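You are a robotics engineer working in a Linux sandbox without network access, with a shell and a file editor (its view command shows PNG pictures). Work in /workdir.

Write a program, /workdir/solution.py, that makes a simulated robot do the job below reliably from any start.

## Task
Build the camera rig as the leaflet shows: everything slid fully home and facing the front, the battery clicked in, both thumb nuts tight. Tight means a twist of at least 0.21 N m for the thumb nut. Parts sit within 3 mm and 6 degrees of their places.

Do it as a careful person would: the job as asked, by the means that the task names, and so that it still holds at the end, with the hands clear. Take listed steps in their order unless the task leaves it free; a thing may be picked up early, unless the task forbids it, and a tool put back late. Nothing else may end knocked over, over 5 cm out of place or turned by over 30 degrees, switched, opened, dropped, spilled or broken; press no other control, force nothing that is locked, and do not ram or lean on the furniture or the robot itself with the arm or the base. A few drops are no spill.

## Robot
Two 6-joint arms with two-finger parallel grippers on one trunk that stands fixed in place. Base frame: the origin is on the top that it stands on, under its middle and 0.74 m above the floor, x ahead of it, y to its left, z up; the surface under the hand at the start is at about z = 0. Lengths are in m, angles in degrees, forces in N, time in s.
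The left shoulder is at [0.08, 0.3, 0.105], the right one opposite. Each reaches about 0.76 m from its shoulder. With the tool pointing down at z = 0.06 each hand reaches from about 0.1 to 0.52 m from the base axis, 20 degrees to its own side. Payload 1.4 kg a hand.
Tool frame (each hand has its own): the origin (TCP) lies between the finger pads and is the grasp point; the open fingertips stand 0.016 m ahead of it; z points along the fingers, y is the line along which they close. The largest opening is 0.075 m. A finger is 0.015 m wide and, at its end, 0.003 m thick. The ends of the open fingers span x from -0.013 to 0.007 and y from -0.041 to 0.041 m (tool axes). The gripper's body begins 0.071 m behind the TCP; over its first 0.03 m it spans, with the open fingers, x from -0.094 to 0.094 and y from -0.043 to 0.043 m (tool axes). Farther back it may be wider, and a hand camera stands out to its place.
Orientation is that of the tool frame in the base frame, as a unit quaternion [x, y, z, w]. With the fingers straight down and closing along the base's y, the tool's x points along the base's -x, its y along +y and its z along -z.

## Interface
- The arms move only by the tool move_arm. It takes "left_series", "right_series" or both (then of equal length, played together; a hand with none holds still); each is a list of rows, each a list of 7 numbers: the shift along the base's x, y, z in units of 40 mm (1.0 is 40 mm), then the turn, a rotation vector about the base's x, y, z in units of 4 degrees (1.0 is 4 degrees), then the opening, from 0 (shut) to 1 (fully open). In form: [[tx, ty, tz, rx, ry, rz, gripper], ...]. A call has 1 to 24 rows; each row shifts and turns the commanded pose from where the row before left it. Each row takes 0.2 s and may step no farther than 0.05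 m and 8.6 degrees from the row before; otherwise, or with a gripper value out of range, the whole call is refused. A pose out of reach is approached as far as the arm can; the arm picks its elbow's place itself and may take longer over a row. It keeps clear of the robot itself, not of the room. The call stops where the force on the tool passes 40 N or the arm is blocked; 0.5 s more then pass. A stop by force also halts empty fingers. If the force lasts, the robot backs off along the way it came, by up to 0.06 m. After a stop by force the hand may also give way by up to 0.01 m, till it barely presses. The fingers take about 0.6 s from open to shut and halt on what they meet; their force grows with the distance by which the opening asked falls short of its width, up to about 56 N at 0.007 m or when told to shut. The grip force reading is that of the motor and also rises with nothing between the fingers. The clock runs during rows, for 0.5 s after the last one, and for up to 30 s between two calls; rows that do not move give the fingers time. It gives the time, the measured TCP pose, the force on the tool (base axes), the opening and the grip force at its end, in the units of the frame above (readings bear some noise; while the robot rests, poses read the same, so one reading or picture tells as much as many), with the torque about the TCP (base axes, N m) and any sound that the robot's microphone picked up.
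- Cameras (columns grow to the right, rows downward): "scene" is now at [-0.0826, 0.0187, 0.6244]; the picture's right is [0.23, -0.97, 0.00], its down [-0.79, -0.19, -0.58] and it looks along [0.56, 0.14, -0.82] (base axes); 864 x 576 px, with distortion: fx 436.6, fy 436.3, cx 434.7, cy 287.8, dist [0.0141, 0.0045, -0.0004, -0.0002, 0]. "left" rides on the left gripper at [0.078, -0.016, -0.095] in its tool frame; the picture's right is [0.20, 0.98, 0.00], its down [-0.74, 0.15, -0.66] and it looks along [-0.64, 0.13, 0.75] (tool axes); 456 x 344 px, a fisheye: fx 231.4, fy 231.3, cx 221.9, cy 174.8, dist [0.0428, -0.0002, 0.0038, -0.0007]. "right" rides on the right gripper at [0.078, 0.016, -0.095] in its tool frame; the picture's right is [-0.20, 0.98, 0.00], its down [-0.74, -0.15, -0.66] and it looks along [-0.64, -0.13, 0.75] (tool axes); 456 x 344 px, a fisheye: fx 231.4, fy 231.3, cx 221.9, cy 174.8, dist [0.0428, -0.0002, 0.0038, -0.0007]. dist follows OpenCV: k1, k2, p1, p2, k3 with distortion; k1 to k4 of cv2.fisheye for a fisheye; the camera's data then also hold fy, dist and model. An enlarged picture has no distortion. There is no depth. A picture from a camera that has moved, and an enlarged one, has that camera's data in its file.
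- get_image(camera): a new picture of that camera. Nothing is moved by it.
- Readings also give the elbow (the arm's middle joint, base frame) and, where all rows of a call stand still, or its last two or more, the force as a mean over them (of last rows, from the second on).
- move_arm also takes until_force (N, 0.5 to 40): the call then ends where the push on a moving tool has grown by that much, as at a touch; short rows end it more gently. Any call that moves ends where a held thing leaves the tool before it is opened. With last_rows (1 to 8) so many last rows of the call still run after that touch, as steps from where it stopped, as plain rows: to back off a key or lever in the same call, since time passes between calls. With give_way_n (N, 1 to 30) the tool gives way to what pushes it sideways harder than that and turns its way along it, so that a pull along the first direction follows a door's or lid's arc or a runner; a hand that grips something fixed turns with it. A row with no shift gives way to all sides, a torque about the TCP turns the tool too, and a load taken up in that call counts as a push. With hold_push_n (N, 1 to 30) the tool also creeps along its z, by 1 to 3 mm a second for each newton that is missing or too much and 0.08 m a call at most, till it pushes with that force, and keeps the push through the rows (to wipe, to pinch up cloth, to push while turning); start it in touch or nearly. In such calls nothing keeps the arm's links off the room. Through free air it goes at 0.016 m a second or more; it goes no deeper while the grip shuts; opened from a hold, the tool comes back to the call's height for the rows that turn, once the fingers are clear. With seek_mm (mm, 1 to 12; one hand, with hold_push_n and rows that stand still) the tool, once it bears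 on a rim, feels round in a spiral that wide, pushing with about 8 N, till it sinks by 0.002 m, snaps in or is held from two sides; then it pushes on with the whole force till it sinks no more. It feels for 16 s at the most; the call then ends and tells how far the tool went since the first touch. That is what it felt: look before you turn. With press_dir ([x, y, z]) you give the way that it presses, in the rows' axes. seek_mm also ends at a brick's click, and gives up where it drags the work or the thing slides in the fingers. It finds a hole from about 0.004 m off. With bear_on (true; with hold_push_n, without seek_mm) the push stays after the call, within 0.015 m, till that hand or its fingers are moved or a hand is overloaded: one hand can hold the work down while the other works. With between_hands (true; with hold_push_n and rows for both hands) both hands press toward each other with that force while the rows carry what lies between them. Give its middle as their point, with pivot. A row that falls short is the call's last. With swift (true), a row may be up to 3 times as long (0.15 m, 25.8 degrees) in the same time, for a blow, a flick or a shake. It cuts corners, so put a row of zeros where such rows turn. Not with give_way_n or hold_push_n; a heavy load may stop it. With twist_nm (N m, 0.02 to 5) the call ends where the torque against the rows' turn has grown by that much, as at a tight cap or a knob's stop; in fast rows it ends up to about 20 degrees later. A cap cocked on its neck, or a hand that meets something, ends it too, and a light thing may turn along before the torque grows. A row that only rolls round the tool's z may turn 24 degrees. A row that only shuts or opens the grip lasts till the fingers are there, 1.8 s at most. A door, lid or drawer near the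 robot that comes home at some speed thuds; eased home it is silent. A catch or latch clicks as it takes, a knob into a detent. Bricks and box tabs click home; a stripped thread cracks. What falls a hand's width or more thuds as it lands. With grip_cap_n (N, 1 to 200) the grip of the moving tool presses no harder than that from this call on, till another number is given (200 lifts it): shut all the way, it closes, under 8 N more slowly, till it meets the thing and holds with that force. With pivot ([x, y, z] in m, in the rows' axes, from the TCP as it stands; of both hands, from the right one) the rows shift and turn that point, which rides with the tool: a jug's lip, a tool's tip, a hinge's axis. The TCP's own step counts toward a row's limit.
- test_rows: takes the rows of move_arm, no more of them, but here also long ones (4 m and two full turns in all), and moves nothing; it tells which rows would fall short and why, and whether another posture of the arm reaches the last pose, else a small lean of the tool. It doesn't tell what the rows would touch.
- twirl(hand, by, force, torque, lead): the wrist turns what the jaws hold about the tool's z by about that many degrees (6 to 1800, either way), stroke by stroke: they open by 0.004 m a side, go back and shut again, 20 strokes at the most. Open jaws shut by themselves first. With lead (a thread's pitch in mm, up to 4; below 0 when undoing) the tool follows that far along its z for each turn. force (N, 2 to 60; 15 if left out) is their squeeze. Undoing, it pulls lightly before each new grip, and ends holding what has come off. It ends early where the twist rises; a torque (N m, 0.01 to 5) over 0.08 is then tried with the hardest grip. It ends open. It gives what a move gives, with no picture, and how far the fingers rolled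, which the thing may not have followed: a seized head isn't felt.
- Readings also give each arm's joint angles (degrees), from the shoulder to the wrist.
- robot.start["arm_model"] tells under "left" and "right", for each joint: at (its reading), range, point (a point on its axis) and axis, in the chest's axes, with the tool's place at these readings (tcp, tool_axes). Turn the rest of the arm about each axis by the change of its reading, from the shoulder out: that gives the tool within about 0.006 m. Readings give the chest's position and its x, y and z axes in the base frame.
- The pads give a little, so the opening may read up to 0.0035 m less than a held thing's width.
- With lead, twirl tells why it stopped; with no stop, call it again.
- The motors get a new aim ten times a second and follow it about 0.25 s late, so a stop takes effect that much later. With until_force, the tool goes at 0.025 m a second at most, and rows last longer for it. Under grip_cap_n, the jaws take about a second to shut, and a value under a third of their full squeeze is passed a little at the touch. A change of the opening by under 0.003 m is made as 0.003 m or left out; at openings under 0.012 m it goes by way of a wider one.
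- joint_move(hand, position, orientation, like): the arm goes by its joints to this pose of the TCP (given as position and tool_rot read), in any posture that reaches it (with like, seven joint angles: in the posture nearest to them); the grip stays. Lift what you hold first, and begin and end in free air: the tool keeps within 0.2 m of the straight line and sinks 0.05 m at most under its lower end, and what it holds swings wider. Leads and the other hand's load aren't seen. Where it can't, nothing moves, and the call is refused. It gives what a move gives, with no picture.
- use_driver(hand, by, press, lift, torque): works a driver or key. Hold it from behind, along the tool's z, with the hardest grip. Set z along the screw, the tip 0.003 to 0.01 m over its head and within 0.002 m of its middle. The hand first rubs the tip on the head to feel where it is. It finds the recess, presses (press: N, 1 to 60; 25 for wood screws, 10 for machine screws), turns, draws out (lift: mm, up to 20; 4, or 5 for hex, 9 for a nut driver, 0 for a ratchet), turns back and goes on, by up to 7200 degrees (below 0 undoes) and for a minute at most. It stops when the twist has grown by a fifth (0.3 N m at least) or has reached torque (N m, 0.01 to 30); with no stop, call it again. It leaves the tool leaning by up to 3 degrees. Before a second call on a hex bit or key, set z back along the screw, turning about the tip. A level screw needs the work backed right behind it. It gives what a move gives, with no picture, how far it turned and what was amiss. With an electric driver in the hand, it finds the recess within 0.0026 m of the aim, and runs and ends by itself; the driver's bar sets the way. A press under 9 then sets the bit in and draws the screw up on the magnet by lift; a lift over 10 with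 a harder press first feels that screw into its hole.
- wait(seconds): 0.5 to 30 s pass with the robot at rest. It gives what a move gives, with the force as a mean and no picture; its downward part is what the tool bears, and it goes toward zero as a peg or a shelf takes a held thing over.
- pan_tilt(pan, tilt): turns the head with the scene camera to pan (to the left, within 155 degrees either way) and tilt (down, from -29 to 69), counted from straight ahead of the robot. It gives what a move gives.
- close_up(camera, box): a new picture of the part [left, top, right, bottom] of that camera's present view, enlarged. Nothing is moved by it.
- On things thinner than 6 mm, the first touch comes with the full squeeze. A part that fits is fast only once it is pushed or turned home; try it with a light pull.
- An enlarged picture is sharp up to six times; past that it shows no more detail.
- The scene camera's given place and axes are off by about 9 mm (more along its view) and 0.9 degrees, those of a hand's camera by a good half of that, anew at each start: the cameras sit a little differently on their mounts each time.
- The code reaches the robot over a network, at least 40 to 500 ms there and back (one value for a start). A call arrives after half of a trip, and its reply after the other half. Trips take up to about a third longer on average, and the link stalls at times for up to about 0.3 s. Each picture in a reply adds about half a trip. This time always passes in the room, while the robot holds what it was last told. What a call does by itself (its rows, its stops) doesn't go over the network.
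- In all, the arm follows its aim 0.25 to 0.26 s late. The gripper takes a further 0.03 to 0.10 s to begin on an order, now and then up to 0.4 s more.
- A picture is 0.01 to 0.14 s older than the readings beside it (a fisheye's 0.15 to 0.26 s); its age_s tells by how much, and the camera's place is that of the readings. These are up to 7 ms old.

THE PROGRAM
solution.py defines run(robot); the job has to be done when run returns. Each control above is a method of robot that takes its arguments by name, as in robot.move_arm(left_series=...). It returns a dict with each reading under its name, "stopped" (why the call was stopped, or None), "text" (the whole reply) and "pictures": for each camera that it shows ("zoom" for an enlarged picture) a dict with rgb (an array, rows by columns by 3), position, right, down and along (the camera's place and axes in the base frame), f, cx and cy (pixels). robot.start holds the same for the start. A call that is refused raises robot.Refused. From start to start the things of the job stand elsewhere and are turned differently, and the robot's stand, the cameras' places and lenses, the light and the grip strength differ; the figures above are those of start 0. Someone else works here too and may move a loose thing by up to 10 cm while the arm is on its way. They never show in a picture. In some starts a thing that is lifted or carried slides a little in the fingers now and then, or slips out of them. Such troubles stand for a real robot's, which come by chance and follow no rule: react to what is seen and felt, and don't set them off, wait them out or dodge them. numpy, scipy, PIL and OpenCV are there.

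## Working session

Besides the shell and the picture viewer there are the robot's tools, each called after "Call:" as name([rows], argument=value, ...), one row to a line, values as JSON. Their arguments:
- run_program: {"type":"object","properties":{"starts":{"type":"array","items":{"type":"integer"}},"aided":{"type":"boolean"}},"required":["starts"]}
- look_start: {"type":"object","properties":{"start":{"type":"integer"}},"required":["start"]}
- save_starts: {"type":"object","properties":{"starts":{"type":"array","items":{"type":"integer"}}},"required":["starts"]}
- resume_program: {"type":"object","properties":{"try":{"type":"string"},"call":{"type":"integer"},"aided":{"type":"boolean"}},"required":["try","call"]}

Start 0 reads:
clock: 0.0
left_position: [0.3985, 0.295, 0.1148]
left_tool_rot: [0.0, 1.0, -0.004, -0.001]
left_contact_force: [0.5, 0.0, -1.0]
left_ft_torque: [0.0, -0.05, 0.0]
left_gripper_width: 0.075
left_grasp_force: 0.0
left_joint angles: [0.5, 24.8, 0.0, 76.6, 78.7, 89.5, 0.5]
left_elbow: [0.191, 0.2991, 0.3449]
right_position: [0.379, -0.4048, 0.1276]
right_tool_rot: [0.002, 1.0, 0.003, -0.001]
right_contact_force: [0.4, 0.2, -0.5]
right_ft_torque: [0.0, -0.03, 0.0]
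right_gripper_width: 0.075
right_grasp_force: 0.0
right_joint angles: [-16.3, 23.9, 0.0, 74.9, 81.3, 89.7, -16.1]
right_elbow: [0.1821, -0.3361, 0.3459]
chest position: [-0.0001, -0.0001, 0.1049]
chest axes: [[1.0, 0.0, 0.0], [0.0, 1.0, 0.0], [0.0, 0.0, 1.0]]
head pan, tilt: [13.6, 54.8]
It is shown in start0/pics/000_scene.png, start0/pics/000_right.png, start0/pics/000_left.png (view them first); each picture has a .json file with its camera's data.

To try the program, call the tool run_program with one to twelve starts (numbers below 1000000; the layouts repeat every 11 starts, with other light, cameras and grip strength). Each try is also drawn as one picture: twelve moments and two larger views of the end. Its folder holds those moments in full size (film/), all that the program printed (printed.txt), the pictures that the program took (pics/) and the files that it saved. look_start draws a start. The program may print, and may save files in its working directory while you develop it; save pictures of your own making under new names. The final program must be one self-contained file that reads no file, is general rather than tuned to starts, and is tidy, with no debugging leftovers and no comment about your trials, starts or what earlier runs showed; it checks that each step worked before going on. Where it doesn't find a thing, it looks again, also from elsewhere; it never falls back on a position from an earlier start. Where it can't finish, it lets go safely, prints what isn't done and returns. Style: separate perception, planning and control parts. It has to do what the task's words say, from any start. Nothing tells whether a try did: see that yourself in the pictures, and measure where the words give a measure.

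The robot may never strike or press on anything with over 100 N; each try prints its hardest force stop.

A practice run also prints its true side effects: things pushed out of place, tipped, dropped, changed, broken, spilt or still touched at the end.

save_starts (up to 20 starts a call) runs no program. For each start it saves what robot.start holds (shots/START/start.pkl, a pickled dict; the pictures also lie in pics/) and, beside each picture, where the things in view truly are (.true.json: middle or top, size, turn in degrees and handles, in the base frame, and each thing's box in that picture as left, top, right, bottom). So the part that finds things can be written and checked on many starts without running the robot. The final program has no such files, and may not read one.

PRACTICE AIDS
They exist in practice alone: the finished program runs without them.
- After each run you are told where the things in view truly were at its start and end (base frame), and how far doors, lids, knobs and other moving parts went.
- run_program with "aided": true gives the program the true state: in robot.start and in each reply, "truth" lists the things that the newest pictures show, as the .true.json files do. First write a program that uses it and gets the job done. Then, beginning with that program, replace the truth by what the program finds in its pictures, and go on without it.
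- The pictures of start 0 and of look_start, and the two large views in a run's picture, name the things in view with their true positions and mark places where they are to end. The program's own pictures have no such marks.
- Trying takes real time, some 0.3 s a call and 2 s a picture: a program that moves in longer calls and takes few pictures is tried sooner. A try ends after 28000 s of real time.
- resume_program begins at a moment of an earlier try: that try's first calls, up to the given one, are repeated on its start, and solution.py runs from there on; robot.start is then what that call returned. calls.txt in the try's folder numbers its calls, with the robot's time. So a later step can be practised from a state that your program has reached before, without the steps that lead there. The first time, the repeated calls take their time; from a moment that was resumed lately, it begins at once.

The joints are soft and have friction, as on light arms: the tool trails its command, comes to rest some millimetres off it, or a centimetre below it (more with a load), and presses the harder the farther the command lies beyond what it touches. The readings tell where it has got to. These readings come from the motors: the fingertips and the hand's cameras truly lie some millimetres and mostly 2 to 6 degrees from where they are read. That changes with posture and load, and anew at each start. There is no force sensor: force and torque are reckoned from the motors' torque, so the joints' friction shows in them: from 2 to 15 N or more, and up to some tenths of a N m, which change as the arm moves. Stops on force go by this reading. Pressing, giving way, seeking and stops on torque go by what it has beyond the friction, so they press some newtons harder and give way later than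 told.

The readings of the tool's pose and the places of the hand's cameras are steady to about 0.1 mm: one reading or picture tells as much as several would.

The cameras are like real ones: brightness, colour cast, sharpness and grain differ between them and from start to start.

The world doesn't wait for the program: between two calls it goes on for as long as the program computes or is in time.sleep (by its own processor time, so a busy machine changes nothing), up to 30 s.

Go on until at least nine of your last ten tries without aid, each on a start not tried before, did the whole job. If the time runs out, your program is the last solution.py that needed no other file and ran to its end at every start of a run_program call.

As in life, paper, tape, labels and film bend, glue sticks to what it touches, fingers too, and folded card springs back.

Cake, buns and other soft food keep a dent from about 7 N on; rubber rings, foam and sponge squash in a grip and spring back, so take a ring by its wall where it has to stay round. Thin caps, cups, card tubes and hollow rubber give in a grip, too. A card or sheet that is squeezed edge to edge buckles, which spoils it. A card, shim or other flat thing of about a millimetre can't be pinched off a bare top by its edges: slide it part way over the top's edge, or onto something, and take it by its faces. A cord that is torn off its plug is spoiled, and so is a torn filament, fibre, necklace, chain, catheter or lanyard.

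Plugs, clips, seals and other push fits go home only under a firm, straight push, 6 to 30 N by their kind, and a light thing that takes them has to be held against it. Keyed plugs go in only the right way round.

```bash
cd /workdir; ls -laR . | head -50; cat start0/pics/*.json; nproc; free -g; python3 -c "import cv2, scipy, numpy; print(cv2.__version__, scipy.__version__, numpy.__version__)"; pip list 2>/dev/null
```

```text
.:
total 16
drwxr-xr-x  4 agent agent 4096 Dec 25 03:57 .
drwxr-xr-x 22 root  root  4096 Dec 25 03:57 ..
drwxr-xr-x  2 agent agent 4096 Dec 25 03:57 pics
drwxr-xr-x  3 agent agent 4096 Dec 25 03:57 start0

./pics:
total 8
drwxr-xr-x 2 agent agent 4096 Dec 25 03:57 .
drwxr-xr-x 4 agent agent 4096 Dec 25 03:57 ..

./start0:
total 12
drwxr-xr-x 3 agent agent 4096 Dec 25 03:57 .
drwxr-xr-x 4 agent agent 4096 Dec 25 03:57 ..
drwxr-xr-x 2 agent agent 4096 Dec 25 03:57 pics

./start0/pics:
total 1144
drwxr-xr-x 2 agent agent   4096 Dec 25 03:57 .
drwxr-xr-x 3 agent agent   4096 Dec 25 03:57 ..
-rw-r--r-- 1 agent agent    275 Jan  1  1970 000_left.json
-rw-r--r-- 1 agent agent 217987 Jan  1  1970 000_left.png
-rw-r--r-- 1 agent agent    275 Jan  1  1970 000_right.json
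-rw-r--r-- 1 agent agent 201789 Jan  1  1970 000_right.png
-rw-r--r-- 1 agent agent    275 Jan  1  1970 000_scene.json
-rw-r--r-- 1 agent agent 721005 Jan  1  1970 000_scene.png
{"position": [0.321, 0.2813, 0.2105], "right": [-0.2017, 0.9795, -0.0067], "down": [0.7393, 0.1566, 0.6549], "along": [0.6424, 0.1271, -0.7557], "f": 231.4, "cx": 221.9, "cy": 174.8, "fy": 231.3, "dist": [0.0428, -0.0002, 0.0038, -0.0007], "model": "fisheye", "age_s": 0.215}{"position": [0.3019, -0.3879, 0.2226], "right": [0.2069, 0.9784, 0.0074], "down": [0.7382, -0.161, 0.6551], "along": [0.6421, -0.1301, -0.7555], "f": 231.4, "cx": 221.9, "cy": 174.8, "fy": 231.3, "dist": [0.0428, -0.0002, 0.0038, -0.0007], "model": "fisheye", "age_s": 0.21}{"position": [-0.0826, 0.0187, 0.6244], "right": [0.2349, -0.972, 0.0], "down": [-0.7946, -0.192, -0.576], "along": [0.5599, 0.1353, -0.8174], "f": 436.6, "cx": 434.7, "cy": 287.8, "fy": 436.3, "dist": [0.0141, 0.0045, -0.0004, -0.0002, 0], "model": "radial", "age_s": 0.027}2
               total        used        free      shared  buff/cache   available
Mem:               3           0           3           0           0           3
Swap:              0           0           0
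4.12.0 1.16.1 2.3.5
```

View /workdir/start0/pics/000_scene.png

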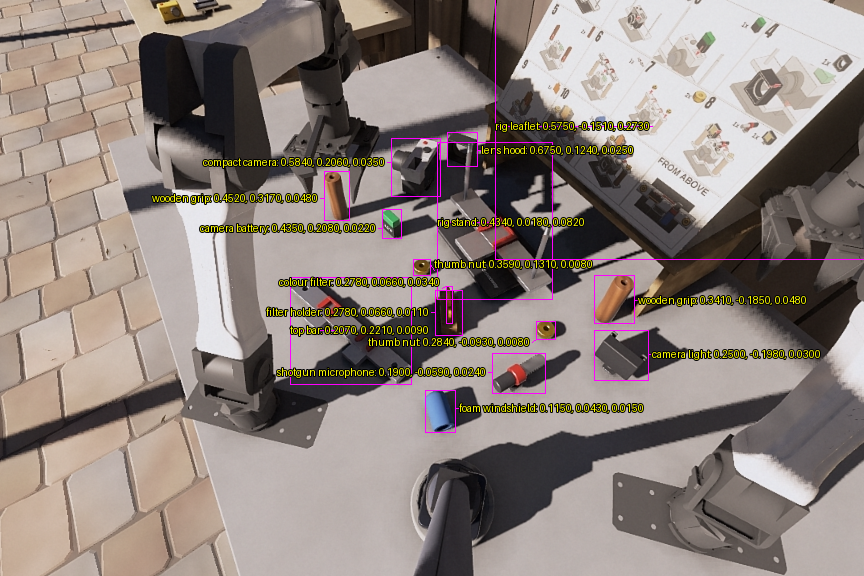

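View /workdir/start0/pics/000_right.png

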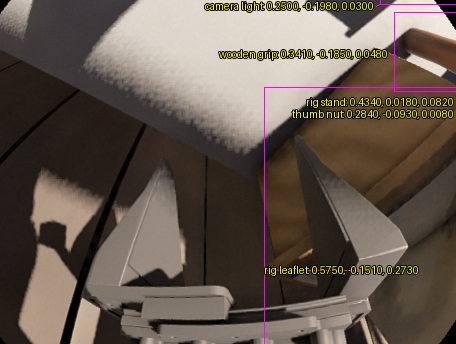

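View /workdir/start0/pics/000_left.png

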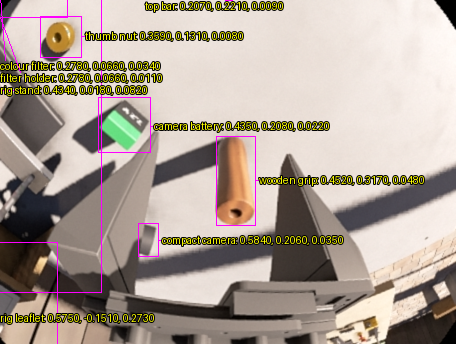

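Call:
save_starts(starts=[0,1,2,3,4,5,6,7,8,9,10])

```text
shots/0: start.pkl, pics/000_scene.true.json, pics/000_right.true.json, pics/000_left.true.json
shots/1: start.pkl, pics/000_scene.true.json, pics/000_right.true.json, pics/000_left.true.json
shots/2: start.pkl, pics/000_scene.true.json, pics/000_right.true.json, pics/000_left.true.json
shots/3: start.pkl, pics/000_scene.true.json, pics/000_right.true.json, pics/000_left.true.json
shots/4: start.pkl, pics/000_scene.true.json, pics/000_right.true.json, pics/000_left.true.json
shots/5: start.pkl, pics/000_scene.true.json, pics/000_right.true.json, pics/000_left.true.json
shots/6: start.pkl, pics/000_scene.true.json, pics/000_right.true.json, pics/000_left.true.json
shots/7: start.pkl, pics/000_scene.true.json, pics/000_right.true.json, pics/000_left.true.json
shots/8: start.pkl, pics/000_scene.true.json, pics/000_right.true.json, pics/000_left.true.json
shots/9: start.pkl, pics/000_scene.true.json, pics/000_right.true.json, pics/000_left.true.json
shots/10: start.pkl, pics/000_scene.true.json, pics/000_right.true.json, pics/000_left.true.json
```

```bash
cd /workdir; cat > solution.py <<'E'
import numpy as np
def run(robot):
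    s=robot.start
    print(s.keys())
    print(s['text'])
    print(s['arm_model'])
    r=robot.pan_tilt(pan=-14,tilt=30)
    print(r['text'])
    r=robot.get_image(camera='scene')
    print(r['text'])
    print({k:v for k,v in r['pictures']['scene'].items() if k!='rgb'})
    r=robot.close_up(camera='scene',box=[250,100,650,450])
    print(r['text'])
    print({k:v for k,v in r['pictures']['zoom'].items() if k!='rgb'}, r['pictures']['zoom']['rgb'].shape)
E
```

```text
(no output)
```

Call:
run_program(starts=[0], aided=true)

```text
start 0: the program ran to its end; ended at 2 s after 3 calls; force stops 0; side effects: none; picture: runs/002_start0/film.png
truly, at the start (base frame, m): rig stand middle [0.434, 0.018, 0.082], turned -137.0 degrees; compact camera middle [0.584, 0.206, 0.035], turned 171.0 degrees; lens hood middle [0.675, 0.124, 0.025], turned -105.0 degrees; wooden grip middle [0.452, 0.317, 0.048], turned -145.0 degrees; wooden grip middle [0.341, -0.185, 0.048], turned -126.0 degrees; top bar middle [0.207, 0.221, 0.009], turned -118.0 degrees; camera light middle [0.25, -0.198, 0.03], turned 55.0 degrees; colour filter middle [0.278, 0.066, 0.034], turned -164.0 degrees; shotgun microphone middle [0.19, -0.059, 0.024], turned 45.0 degrees; foam windshield middle [0.115, 0.043, 0.015], turned 119.0 degrees; camera battery middle [0.435, 0.208, 0.022], turned -126.0 degrees; thumb nut middle [0.359, 0.131, 0.008], turned -115.0 degrees; thumb nut middle [0.284, -0.093, 0.008], turned 44.0 degrees; filter holder middle [0.278, 0.066, 0.011], turned -164.0 degrees; rig leaflet middle [0.575, -0.151, 0.273], turned -135.0 degrees
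truly, at the end (base frame, m): rig stand middle [0.434, 0.018, 0.082], turned -137.0 degrees; compact camera middle [0.584, 0.206, 0.035], turned 171.0 degrees; lens hood middle [0.675, 0.124, 0.025], turned -105.0 degrees; wooden grip middle [0.452, 0.317, 0.048], turned -145.0 degrees; wooden grip middle [0.341, -0.185, 0.048], turned -126.0 degrees; top bar middle [0.207, 0.221, 0.009], turned -118.0 degrees; camera light middle [0.25, -0.198, 0.03], turned 55.0 degrees; colour filter middle [0.278, 0.066, 0.034], turned -164.0 degrees; camera battery middle [0.435, 0.208, 0.022], turned -126.0 degrees; thumb nut middle [0.359, 0.131, 0.008], turned -115.0 degrees; thumb nut middle [0.284, -0.093, 0.008], turned 44.0 degrees; filter holder middle [0.278, 0.066, 0.011], turned -164.0 degrees; rig leaflet middle [0.575, -0.151, 0.273], turned -135.0 degrees
0.2967, 0.25], [0.4822, 0.2964, 0.1759], [0.4426, 0.2964, 0.1407]], 'axis': [[0.0, 0.0, -1.0], [0.0085, 1.0, 0.0], [0.0, 0.0, 0.0], [0.0085, 1.0, 0.0], [0.0085, 1.0, 0.0], [1.0, -0.0085, -0.0013], [0.0014, 0.0086, 1.0]], 'slides': [False, False, False, False, False, False, False], 'tcp': [0.3984, 0.2953, 0.0098], 'tool_axes': [[-1.0, 0.0, 0.0014], [0.0, 1.0, -0.0086], [-0.0014, -0.0086, -1.0]]}, 'right': {'at': [-16.28, 23.92, 0.0, 74.92, 81.3, 89.68, -16.11], 'range': [[-148.0, 173.0], [-88.0, 118.0], [0.0, 0.0], [2.0, 175.0], [-88.0, 88.0], [2.0, 178.0], [-118.0, 118.0]], 'point': [[0.06, -0.3, -0.0409], [0.0792, -0.3056, 0.0], [0.0792, -0.3056, 0.0], [0.182, -0.3356, 0.2414], [0.4232, -0.4061, 0.263], [0.4609, -0.4171, 0.1889], [0.423, -0.4058, 0.1537]], 'axis': [[0.0, 0.0, 1.0], [0.2804, 0.9599, 0.0], [0.0, 0.0, 0.0], [0.2804, 0.9599, 0.0], [0.2804, 0.9599, 0.0], [-0.9599, 0.2804, 0.0026], [-0.0009, 0.0061, -1.0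]], 'slides': [False, False, False, False, False, False, False], 'tcp': [0.3789, -0.4049, 0.0227], 'tool_axes': [[-1.0, 0.003, 0.0009], [0.003, 1.0, 0.0061], [-0.0009, 0.0061, -1.0]]}}
clock: 1.4
left_position: [0.3986, 0.2947, 0.1148]
left_tool_rot: [0.0, 1.0, -0.004, -0.001]
left_contact_force: [0.0, 0.9, 0.4]
left_ft_torque: [0.0, -0.02, 0.01]
left_gripper_width: 0.075
left_grasp_force: 0.0
left_joint angles: [0.5, 24.8, 0.0, 76.6, 78.6, 89.5, 0.5]
left_elbow: [0.191, 0.2991, 0.3449]
right_position: [0.3791, -0.4046, 0.1276]
right_tool_rot: [0.001, 1.0, 0.004, 0.0]
right_contact_force: [0.4, 0.3, -0.7]
right_ft_torque: [0.0, 0.02, -0.01]
right_gripper_width: 0.075
right_grasp_force: 0.0
right_joint angles: [-16.3, 23.9, 0.0, 74.9, 81.3, 89.7, -16.1]
right_elbow: [0.1821, -0.3361, 0.3459]
chest position: [-0.0001, -0.0001, 0.1049]
chest axes: [[1.0, 0.0, 0.0], [0.0, 1.0, 0.0], [0.0, 0.0, 1.0]]
head pan, tilt: [-13.9, 30.1]
taken
{'position': array([-0.0615, -0.0244,  0.6641]), 'right': array([-0.24  , -0.9708,  0.    ]), 'down': array([-0.4871,  0.1204, -0.865 ]), 'along': array([ 0.8397, -0.2076, -0.5018]), 'f': 436.6, 'cx': 434.7, 'cy': 287.8, 'fy': 436.3, 'dist': array([ 0.0141,  0.0045, -0.0004, -0.0002,  0.    ]), 'model': 'radial', 'age_s': 0.04}
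1.65 times; it has an f, cx and cy of its own
{'position': array([-0.0615, -0.0244,  0.6641]), 'right': array([-0.24  , -0.9708,  0.    ]), 'down': array([-0.4871,  0.1204, -0.865 ]), 'along': array([ 0.8397, -0.2076, -0.5018]), 'f': 719.7, 'cx': 406.8, 'cy': 308.7, 'age_s': 0.05} (576, 864, 3)
```

```bash
cd /workdir; ls -R runs/002_start0 | head -40; cat runs/002_start0/calls.txt; head -c 2500 runs/002_start0/printed.txt; echo; cat shots/0/pics/000_scene.true.json
```

```text
runs/002_start0:
calls.txt
film
film.png
pics
printed.txt
solution.py

runs/002_start0/film:
00_0s.png
01_0s.png
02_0s.png
03_2s.png
04_2s.png
05_2s.png
06_2s.png
07_2s.png
08_2s.png
09_2s.png
10_2s.png
11_2s.png

runs/002_start0/pics:
000_left.json
000_left.png
000_right.json
000_right.png
000_scene.json
000_scene.png
002_scene.json
002_scene.png
003_zoom.json
003_zoom.png
1 1.4 s pan_tilt
2 1.6 s get_image
3 1.8 s close_up
dict_keys(['stopped', 'text', 'clock', 'left_position', 'left_tool_rot', 'left_contact_force', 'left_ft_torque', 'left_gripper_width', 'left_grasp_force', 'left_joint angles', 'left_elbow', 'right_position', 'right_tool_rot', 'right_contact_force', 'right_ft_torque', 'right_gripper_width', 'right_grasp_force', 'right_joint angles', 'right_elbow', 'chest position', 'chest axes', 'head pan, tilt', 'truth', 'pictures', 'arm_model'])
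clock: 0.0
left_position: [0.3985, 0.295, 0.1148]
left_tool_rot: [0.0, 1.0, -0.004, -0.001]
left_contact_force: [0.5, 0.0, -1.0]
left_ft_torque: [0.0, -0.05, 0.0]
left_gripper_width: 0.075
left_grasp_force: 0.0
left_joint angles: [0.5, 24.8, 0.0, 76.6, 78.7, 89.5, 0.5]
left_elbow: [0.191, 0.2991, 0.3449]
right_position: [0.379, -0.4048, 0.1276]
right_tool_rot: [0.002, 1.0, 0.003, -0.001]
right_contact_force: [0.4, 0.2, -0.5]
right_ft_torque: [0.0, -0.03, 0.0]
right_gripper_width: 0.075
right_grasp_force: 0.0
right_joint angles: [-16.3, 23.9, 0.0, 74.9, 81.3, 89.7, -16.1]
right_elbow: [0.1821, -0.3361, 0.3459]
chest position: [-0.0001, -0.0001, 0.1049]
chest axes: [[1.0, 0.0, 0.0], [0.0, 1.0, 0.0], [0.0, 0.0, 1.0]]
head pan, tilt: [13.6, 54.8]
{'left': {'at': [0.49, 24.8, 0.0, 76.61, 78.66, 89.51, 0.49], 'range': [[-148.0, 173.0], [-88.0, 118.0], [0.0, 0.0], [2.0, 175.0], [-88.0, 88.0], [2.0, 178.0], [-118.0, 118.0]], 'point': [[0.06, 0.3, -0.0409], [0.08, 0.2998, 0.0], [0.08, 0.2998, 0.0], [0.1907, 0.2989, 0.2397], [0.4428, 0.2967, 0.25], [0.4822, 0.2964, 0.1759], [0.4426, 0.2964, 0.1407]], 'axis': [[0.0, 0.0, -1.0], [0.0085, 1.0, 0.0], [0.0, 0.0, 0.0], [0.0085, 1.0, 0.0], [0.0085, 1.0, 0.0], [1.0, -0.0085, -0.0013], [0.0014, 0.0086, 1.0]], 'slides': [False, False, False, False, False, False, False], 'tcp': [0.3984, 0.2953, 0.0098], 'tool_axes': [[-1.0, 0.0, 0.0014], [0.0, 1.0, -0.0086], [-0.0014, -0.0086, -1.0]]}, 'right': {'at': [-16.28, 23.92, 0.0, 74.92, 81.3, 89.68, -16.11], 'range': [[-148.0, 173.0], [-88.0, 118.0], [0.0, 0.0], [2.0, 175.0], [-88.0, 88.0], [2.0, 178.0], [-118.0, 118.0]], 'point': [[0.06, -0.3, -0.0409], [0.0792, -0.3056, 0.0], [0.0792, -0.3056, 0.0], [0.182, -0.3356, 0.2414], [0.4232, -0.4061, 0.263], [0.4609, -0.4171, 0.1889], [0.423, -0.4058, 0.1537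]], 'axis': [[0.0, 0.0, 1.0], [0.2804, 0.9599, 0.0], [0.0, 0.0, 0.0], [0.2804, 0.9599, 0.0], [0.2804, 0.9599, 0.0], [-0.9599, 0.2804, 0.0026], [-0.0009, 0.0061, -1.0]], 'slides': [False, False, False, False, False, False, False], 'tcp': [0.3789, -0.4049, 0.0227]
{"time_s": 0.0, "things": [{"name": "rig stand", "centre": [0.434, 0.018, 0.082], "size": [0.25, 0.13, 0.164], "yaw": -137.0, "tilt": 0, "foot_top_z": [0.0, 0.164], "box": [437, 142, 552, 299]}, {"name": "compact camera", "centre": [0.584, 0.206, 0.035], "size": [0.1, 0.078, 0.07], "yaw": 171.0, "tilt": 0, "foot_top_z": [0.0, 0.07], "box": [391, 138, 440, 196]}, {"name": "lens hood", "centre": [0.675, 0.124, 0.025], "size": [0.056, 0.03, 0.05], "yaw": -105.0, "tilt": 0, "foot_top_z": [0.0, 0.05], "box": [447, 132, 477, 166]}, {"name": "wooden grip", "centre": [0.452, 0.317, 0.048], "size": [0.03, 0.03, 0.095], "yaw": -145.0, "tilt": 0, "foot_top_z": [0.0, 0.095], "box": [324, 171, 349, 220]}, {"name": "wooden grip", "centre": [0.341, -0.185, 0.048], "size": [0.03, 0.03, 0.095], "yaw": -126.0, "tilt": 0, "foot_top_z": [0.0, 0.095], "box": [594, 275, 634, 323]}, {"name": "top bar", "centre": [0.207, 0.221, 0.009], "size": [0.25, 0.054, 0.018], "yaw": -118.0, "tilt": 0, "foot_top_z": [0.0, 0.018], "box": [290, 277, 411, 384]}, {"name": "camera light", "centre": [0.25, -0.198, 0.03], "size": [0.058, 0.027, 0.06], "yaw": 55.0, "tilt": 0, "foot_top_z": [0.0, 0.06], "box": [594, 330, 648, 380]}, {"name": "colour filter", "centre": [0.278, 0.066, 0.034], "size": [0.05, 0.004, 0.058], "yaw": -164.0, "tilt": 0, "foot_top_z": [0.005, 0.063], "box": [446, 286, 452, 323]}, {"name": "shotgun microphone", "centre": [0.19, -0.059, 0.024], "size": [0.027, 0.084, 0.048], "yaw": 45.0, "tilt": 0, "foot_top_z": [0.0, 0.048], "box": [492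, 353, 545, 393]}, {"name": "foam windshield", "centre": [0.115, 0.043, 0.015], "size": [0.03, 0.052, 0.03], "yaw": 119.0, "tilt": 0, "foot_top_z": [0.0, 0.031], "box": [425, 390, 455, 432]}, {"name": "camera battery", "centre": [0.435, 0.208, 0.022], "size": [0.034, 0.016, 0.043], "yaw": -126.0, "tilt": 0, "foot_top_z": [0.0, 0.043], "box": [382, 209, 401, 238]}, {"name": "thumb nut", "centre": [0.359, 0.131, 0.008], "size": [0.028, 0.028, 0.015], "yaw": -115.0, "tilt": 0, "foot_top_z": [0.0, 0.015], "box": [413, 259, 430, 275]}, {"name": "thumb nut", "centre": [0.284, -0.093, 0.008], "size": [0.028, 0.028, 0.015], "yaw": 44.0, "tilt": 0, "foot_top_z": [0.0, 0.015], "box": [536, 321, 555, 339]}, {"name": "filter holder", "centre": [0.278, 0.066, 0.011], "size": [0.072, 0.04, 0.022], "yaw": -164.0, "tilt": 0, "foot_top_z": [0.0, 0.022], "box": [435, 290, 462, 335]}, {"name": "rig leaflet", "centre": [0.575, -0.151, 0.273], "size": [0.42, 0.193, 0.265], "yaw": -135.0, "tilt": 0, "foot_top_z": [0.14, 0.405], "box": [495, -9, 880, 259]}]}
```

View /workdir/runs/002_start0/film.png

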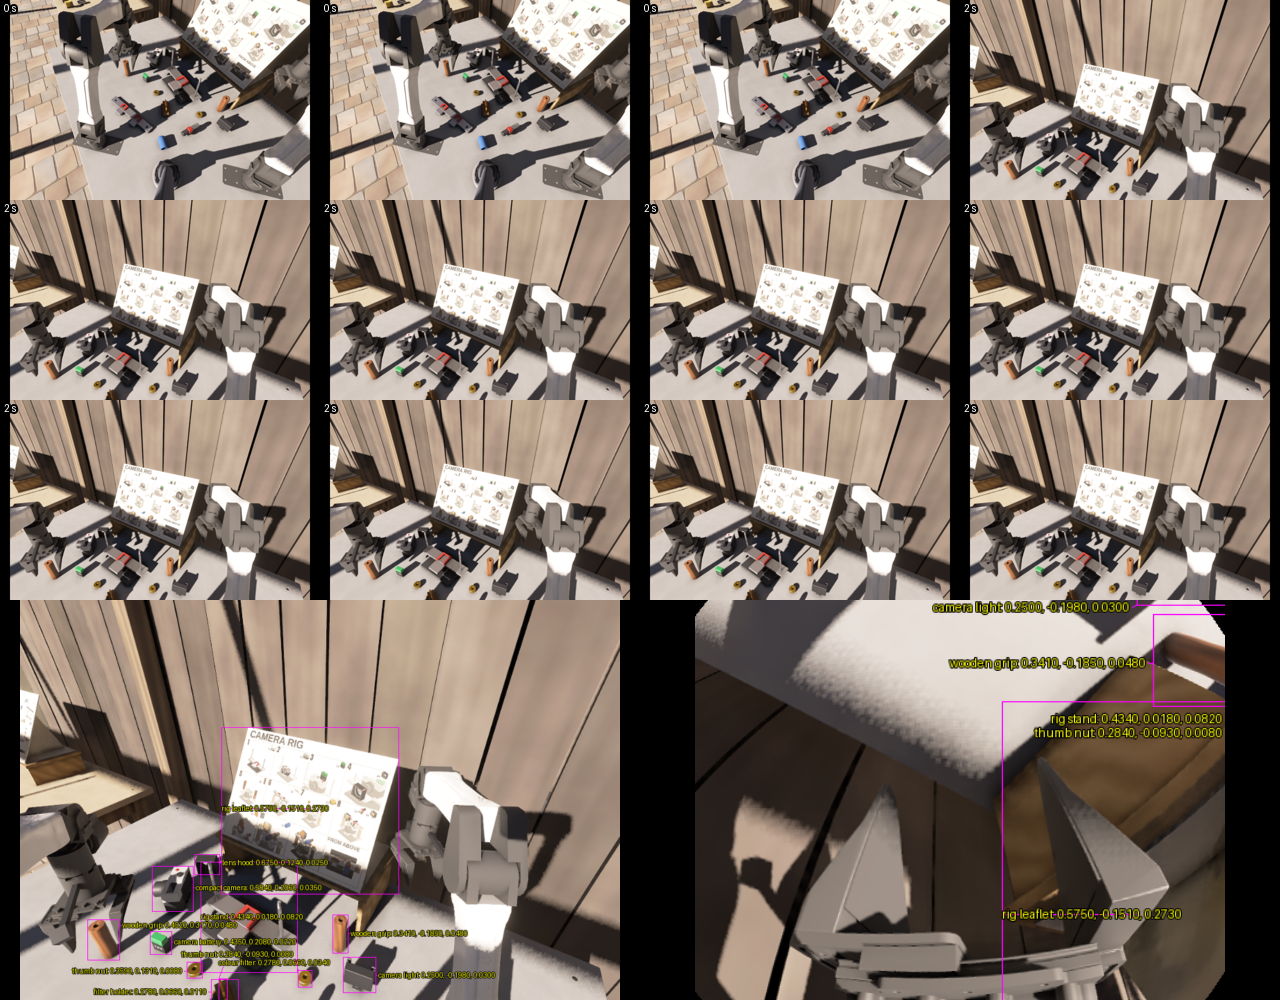

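```bash
cd /workdir; cat > solution.py <<'E'
import numpy as np
def run(robot):
    r=robot.pan_tilt(pan=-14,tilt=30)
    r=robot.get_image(camera='scene')
    for y in (175,260,345):
        for x in (285,415):
            r=robot.close_up(camera='scene',box=[x,y,x+144,y+96])
    r=robot.pan_tilt(pan=5,tilt=55)
    r=robot.get_image(camera='scene')
    for y in (120,210,300,390):
        for x in (240,370,500):
            r=robot.close_up(camera='scene',box=[x,y,x+144,y+96])
E
```

```text
(no output)
```

Call:
run_program(starts=[0])

```text
start 0: the program ran to its end; ended at 7 s after 22 calls; force stops 0; side effects: none; picture: runs/003_start0/film.png
truly, at the start (base frame, m): rig stand middle [0.434, 0.018, 0.082], turned -137.0 degrees; compact camera middle [0.584, 0.206, 0.035], turned 171.0 degrees; lens hood middle [0.675, 0.124, 0.025], turned -105.0 degrees; wooden grip middle [0.452, 0.317, 0.048], turned -145.0 degrees; wooden grip middle [0.341, -0.185, 0.048], turned -126.0 degrees; top bar middle [0.207, 0.221, 0.009], turned -118.0 degrees; camera light middle [0.25, -0.198, 0.03], turned 55.0 degrees; colour filter middle [0.278, 0.066, 0.034], turned -164.0 degrees; shotgun microphone middle [0.19, -0.059, 0.024], turned 45.0 degrees; foam windshield middle [0.115, 0.043, 0.015], turned 119.0 degrees; camera battery middle [0.435, 0.208, 0.022], turned -126.0 degrees; thumb nut middle [0.359, 0.131, 0.008], turned -115.0 degrees; thumb nut middle [0.284, -0.093, 0.008], turned 44.0 degrees; filter holder middle [0.278, 0.066, 0.011], turned -164.0 degrees; rig leaflet middle [0.575, -0.151, 0.273], turned -135.0 degrees
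truly, at the end (base frame, m): rig stand middle [0.434, 0.018, 0.082], turned -137.0 degrees; compact camera middle [0.584, 0.206, 0.035], turned 171.0 degrees; lens hood middle [0.675, 0.124, 0.025], turned -105.0 degrees; wooden grip middle [0.452, 0.317, 0.048], turned -145.0 degrees; wooden grip middle [0.341, -0.185, 0.048], turned -126.0 degrees; top bar middle [0.207, 0.221, 0.009], turned -118.0 degrees; camera light middle [0.25, -0.198, 0.03], turned 55.0 degrees; colour filter middle [0.278, 0.066, 0.034], turned -164.0 degrees; shotgun microphone middle [0.19, -0.059, 0.024], turned 45.0 degrees; foam windshield middle [0.115, 0.043, 0.015], turned 119.0 degrees; camera battery middle [0.435, 0.208, 0.022], turned -126.0 degrees; thumb nut middle [0.359, 0.131, 0.008], turned -115.0 degrees; thumb nut middle [0.284, -0.093, 0.008], turned 44.0 degrees; filter holder middle [0.278, 0.066, 0.011], turned -164.0 degrees; rig leaflet middle [0.575, -0.151, 0.273], turned -135.0 degrees
```

```bash
cd /workdir; mkdir -p dev out; ls runs/003_start0/pics | tr '\n' ' '; cat runs/003_start0/pics/003_zoom.json; cat > dev/stitch.py <<'E'
import numpy as np, cv2, json, glob
def load(p):
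    d=json.load(open(p.replace('.png','.json'))); d['rgb']=cv2.imread(p); return d
def stitch(files):
    ds=[load(f) for f in files]
    f=ds[0]['f']
    x0=min(-d['cx']*f/d['f'] for d in ds); y0=min(-d['cy']*f/d['f'] for d in ds)
    x1=max((d['rgb'].shape[1]-d['cx'])*f/d['f'] for d in ds); y1=max((d['rgb'].shape[0]-d['cy'])*f/d['f'] for d in ds)
    W,H=int(x1-x0),int(y1-y0)
    out=np.zeros((H,W,3),np.uint8)
    for d in ds:
        s=f/d['f']
        M=np.array([[s,0,-d['cx']*s-x0],[0,s,-d['cy']*s-y0]])
        w=cv2.warpAffine(d['rgb'],M,(W,H)); m=cv2.warpAffine(np.full(d['rgb'].shape[:2],255,np.uint8),M,(W,H))==255
        out[m]=w[m]
    return out,dict(ds[0],cx=-x0,cy=-y0,rgb=out)
if __name__=='__main__':
    fs=sorted(glob.glob('runs/003_start0/pics/*zoom.png'))
    a,_=stitch(fs[:6]); cv2.imwrite('out/leaf.png',a); print(a.shape)
    b,_=stitch(fs[6:]); cv2.imwrite('out/table.png',b); print(b.shape)
E
python3 dev/stitch.py
```

```text
000_left.json 000_left.png 000_right.json 000_right.png 000_scene.json 000_scene.png 002_scene.json 002_scene.png 003_zoom.json 003_zoom.png 004_zoom.json 004_zoom.png 005_zoom.json 005_zoom.png 006_zoom.json 006_zoom.png 007_zoom.json 007_zoom.png 008_zoom.json 008_zoom.png 010_scene.json 010_scene.png 011_zoom.json 011_zoom.png 012_zoom.json 012_zoom.png 013_zoom.json 013_zoom.png 014_zoom.json 014_zoom.png 015_zoom.json 015_zoom.png 016_zoom.json 016_zoom.png 017_zoom.json 017_zoom.png 018_zoom.json 018_zoom.png 019_zoom.json 019_zoom.png 020_zoom.json 020_zoom.png 021_zoom.json 021_zoom.png 022_zoom.json 022_zoom.png {"position": [-0.0615, -0.0244, 0.6641], "right": [-0.24, -0.9708, 0.0], "down": [-0.4871, 0.1204, -0.865], "along": [0.8397, -0.2076, -0.5018], "f": 2619.8, "cx": 897.3, "cy": 676.4, "age_s": 0.05}(1595, 1643,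 3)
(2195, 2421, 3)
```

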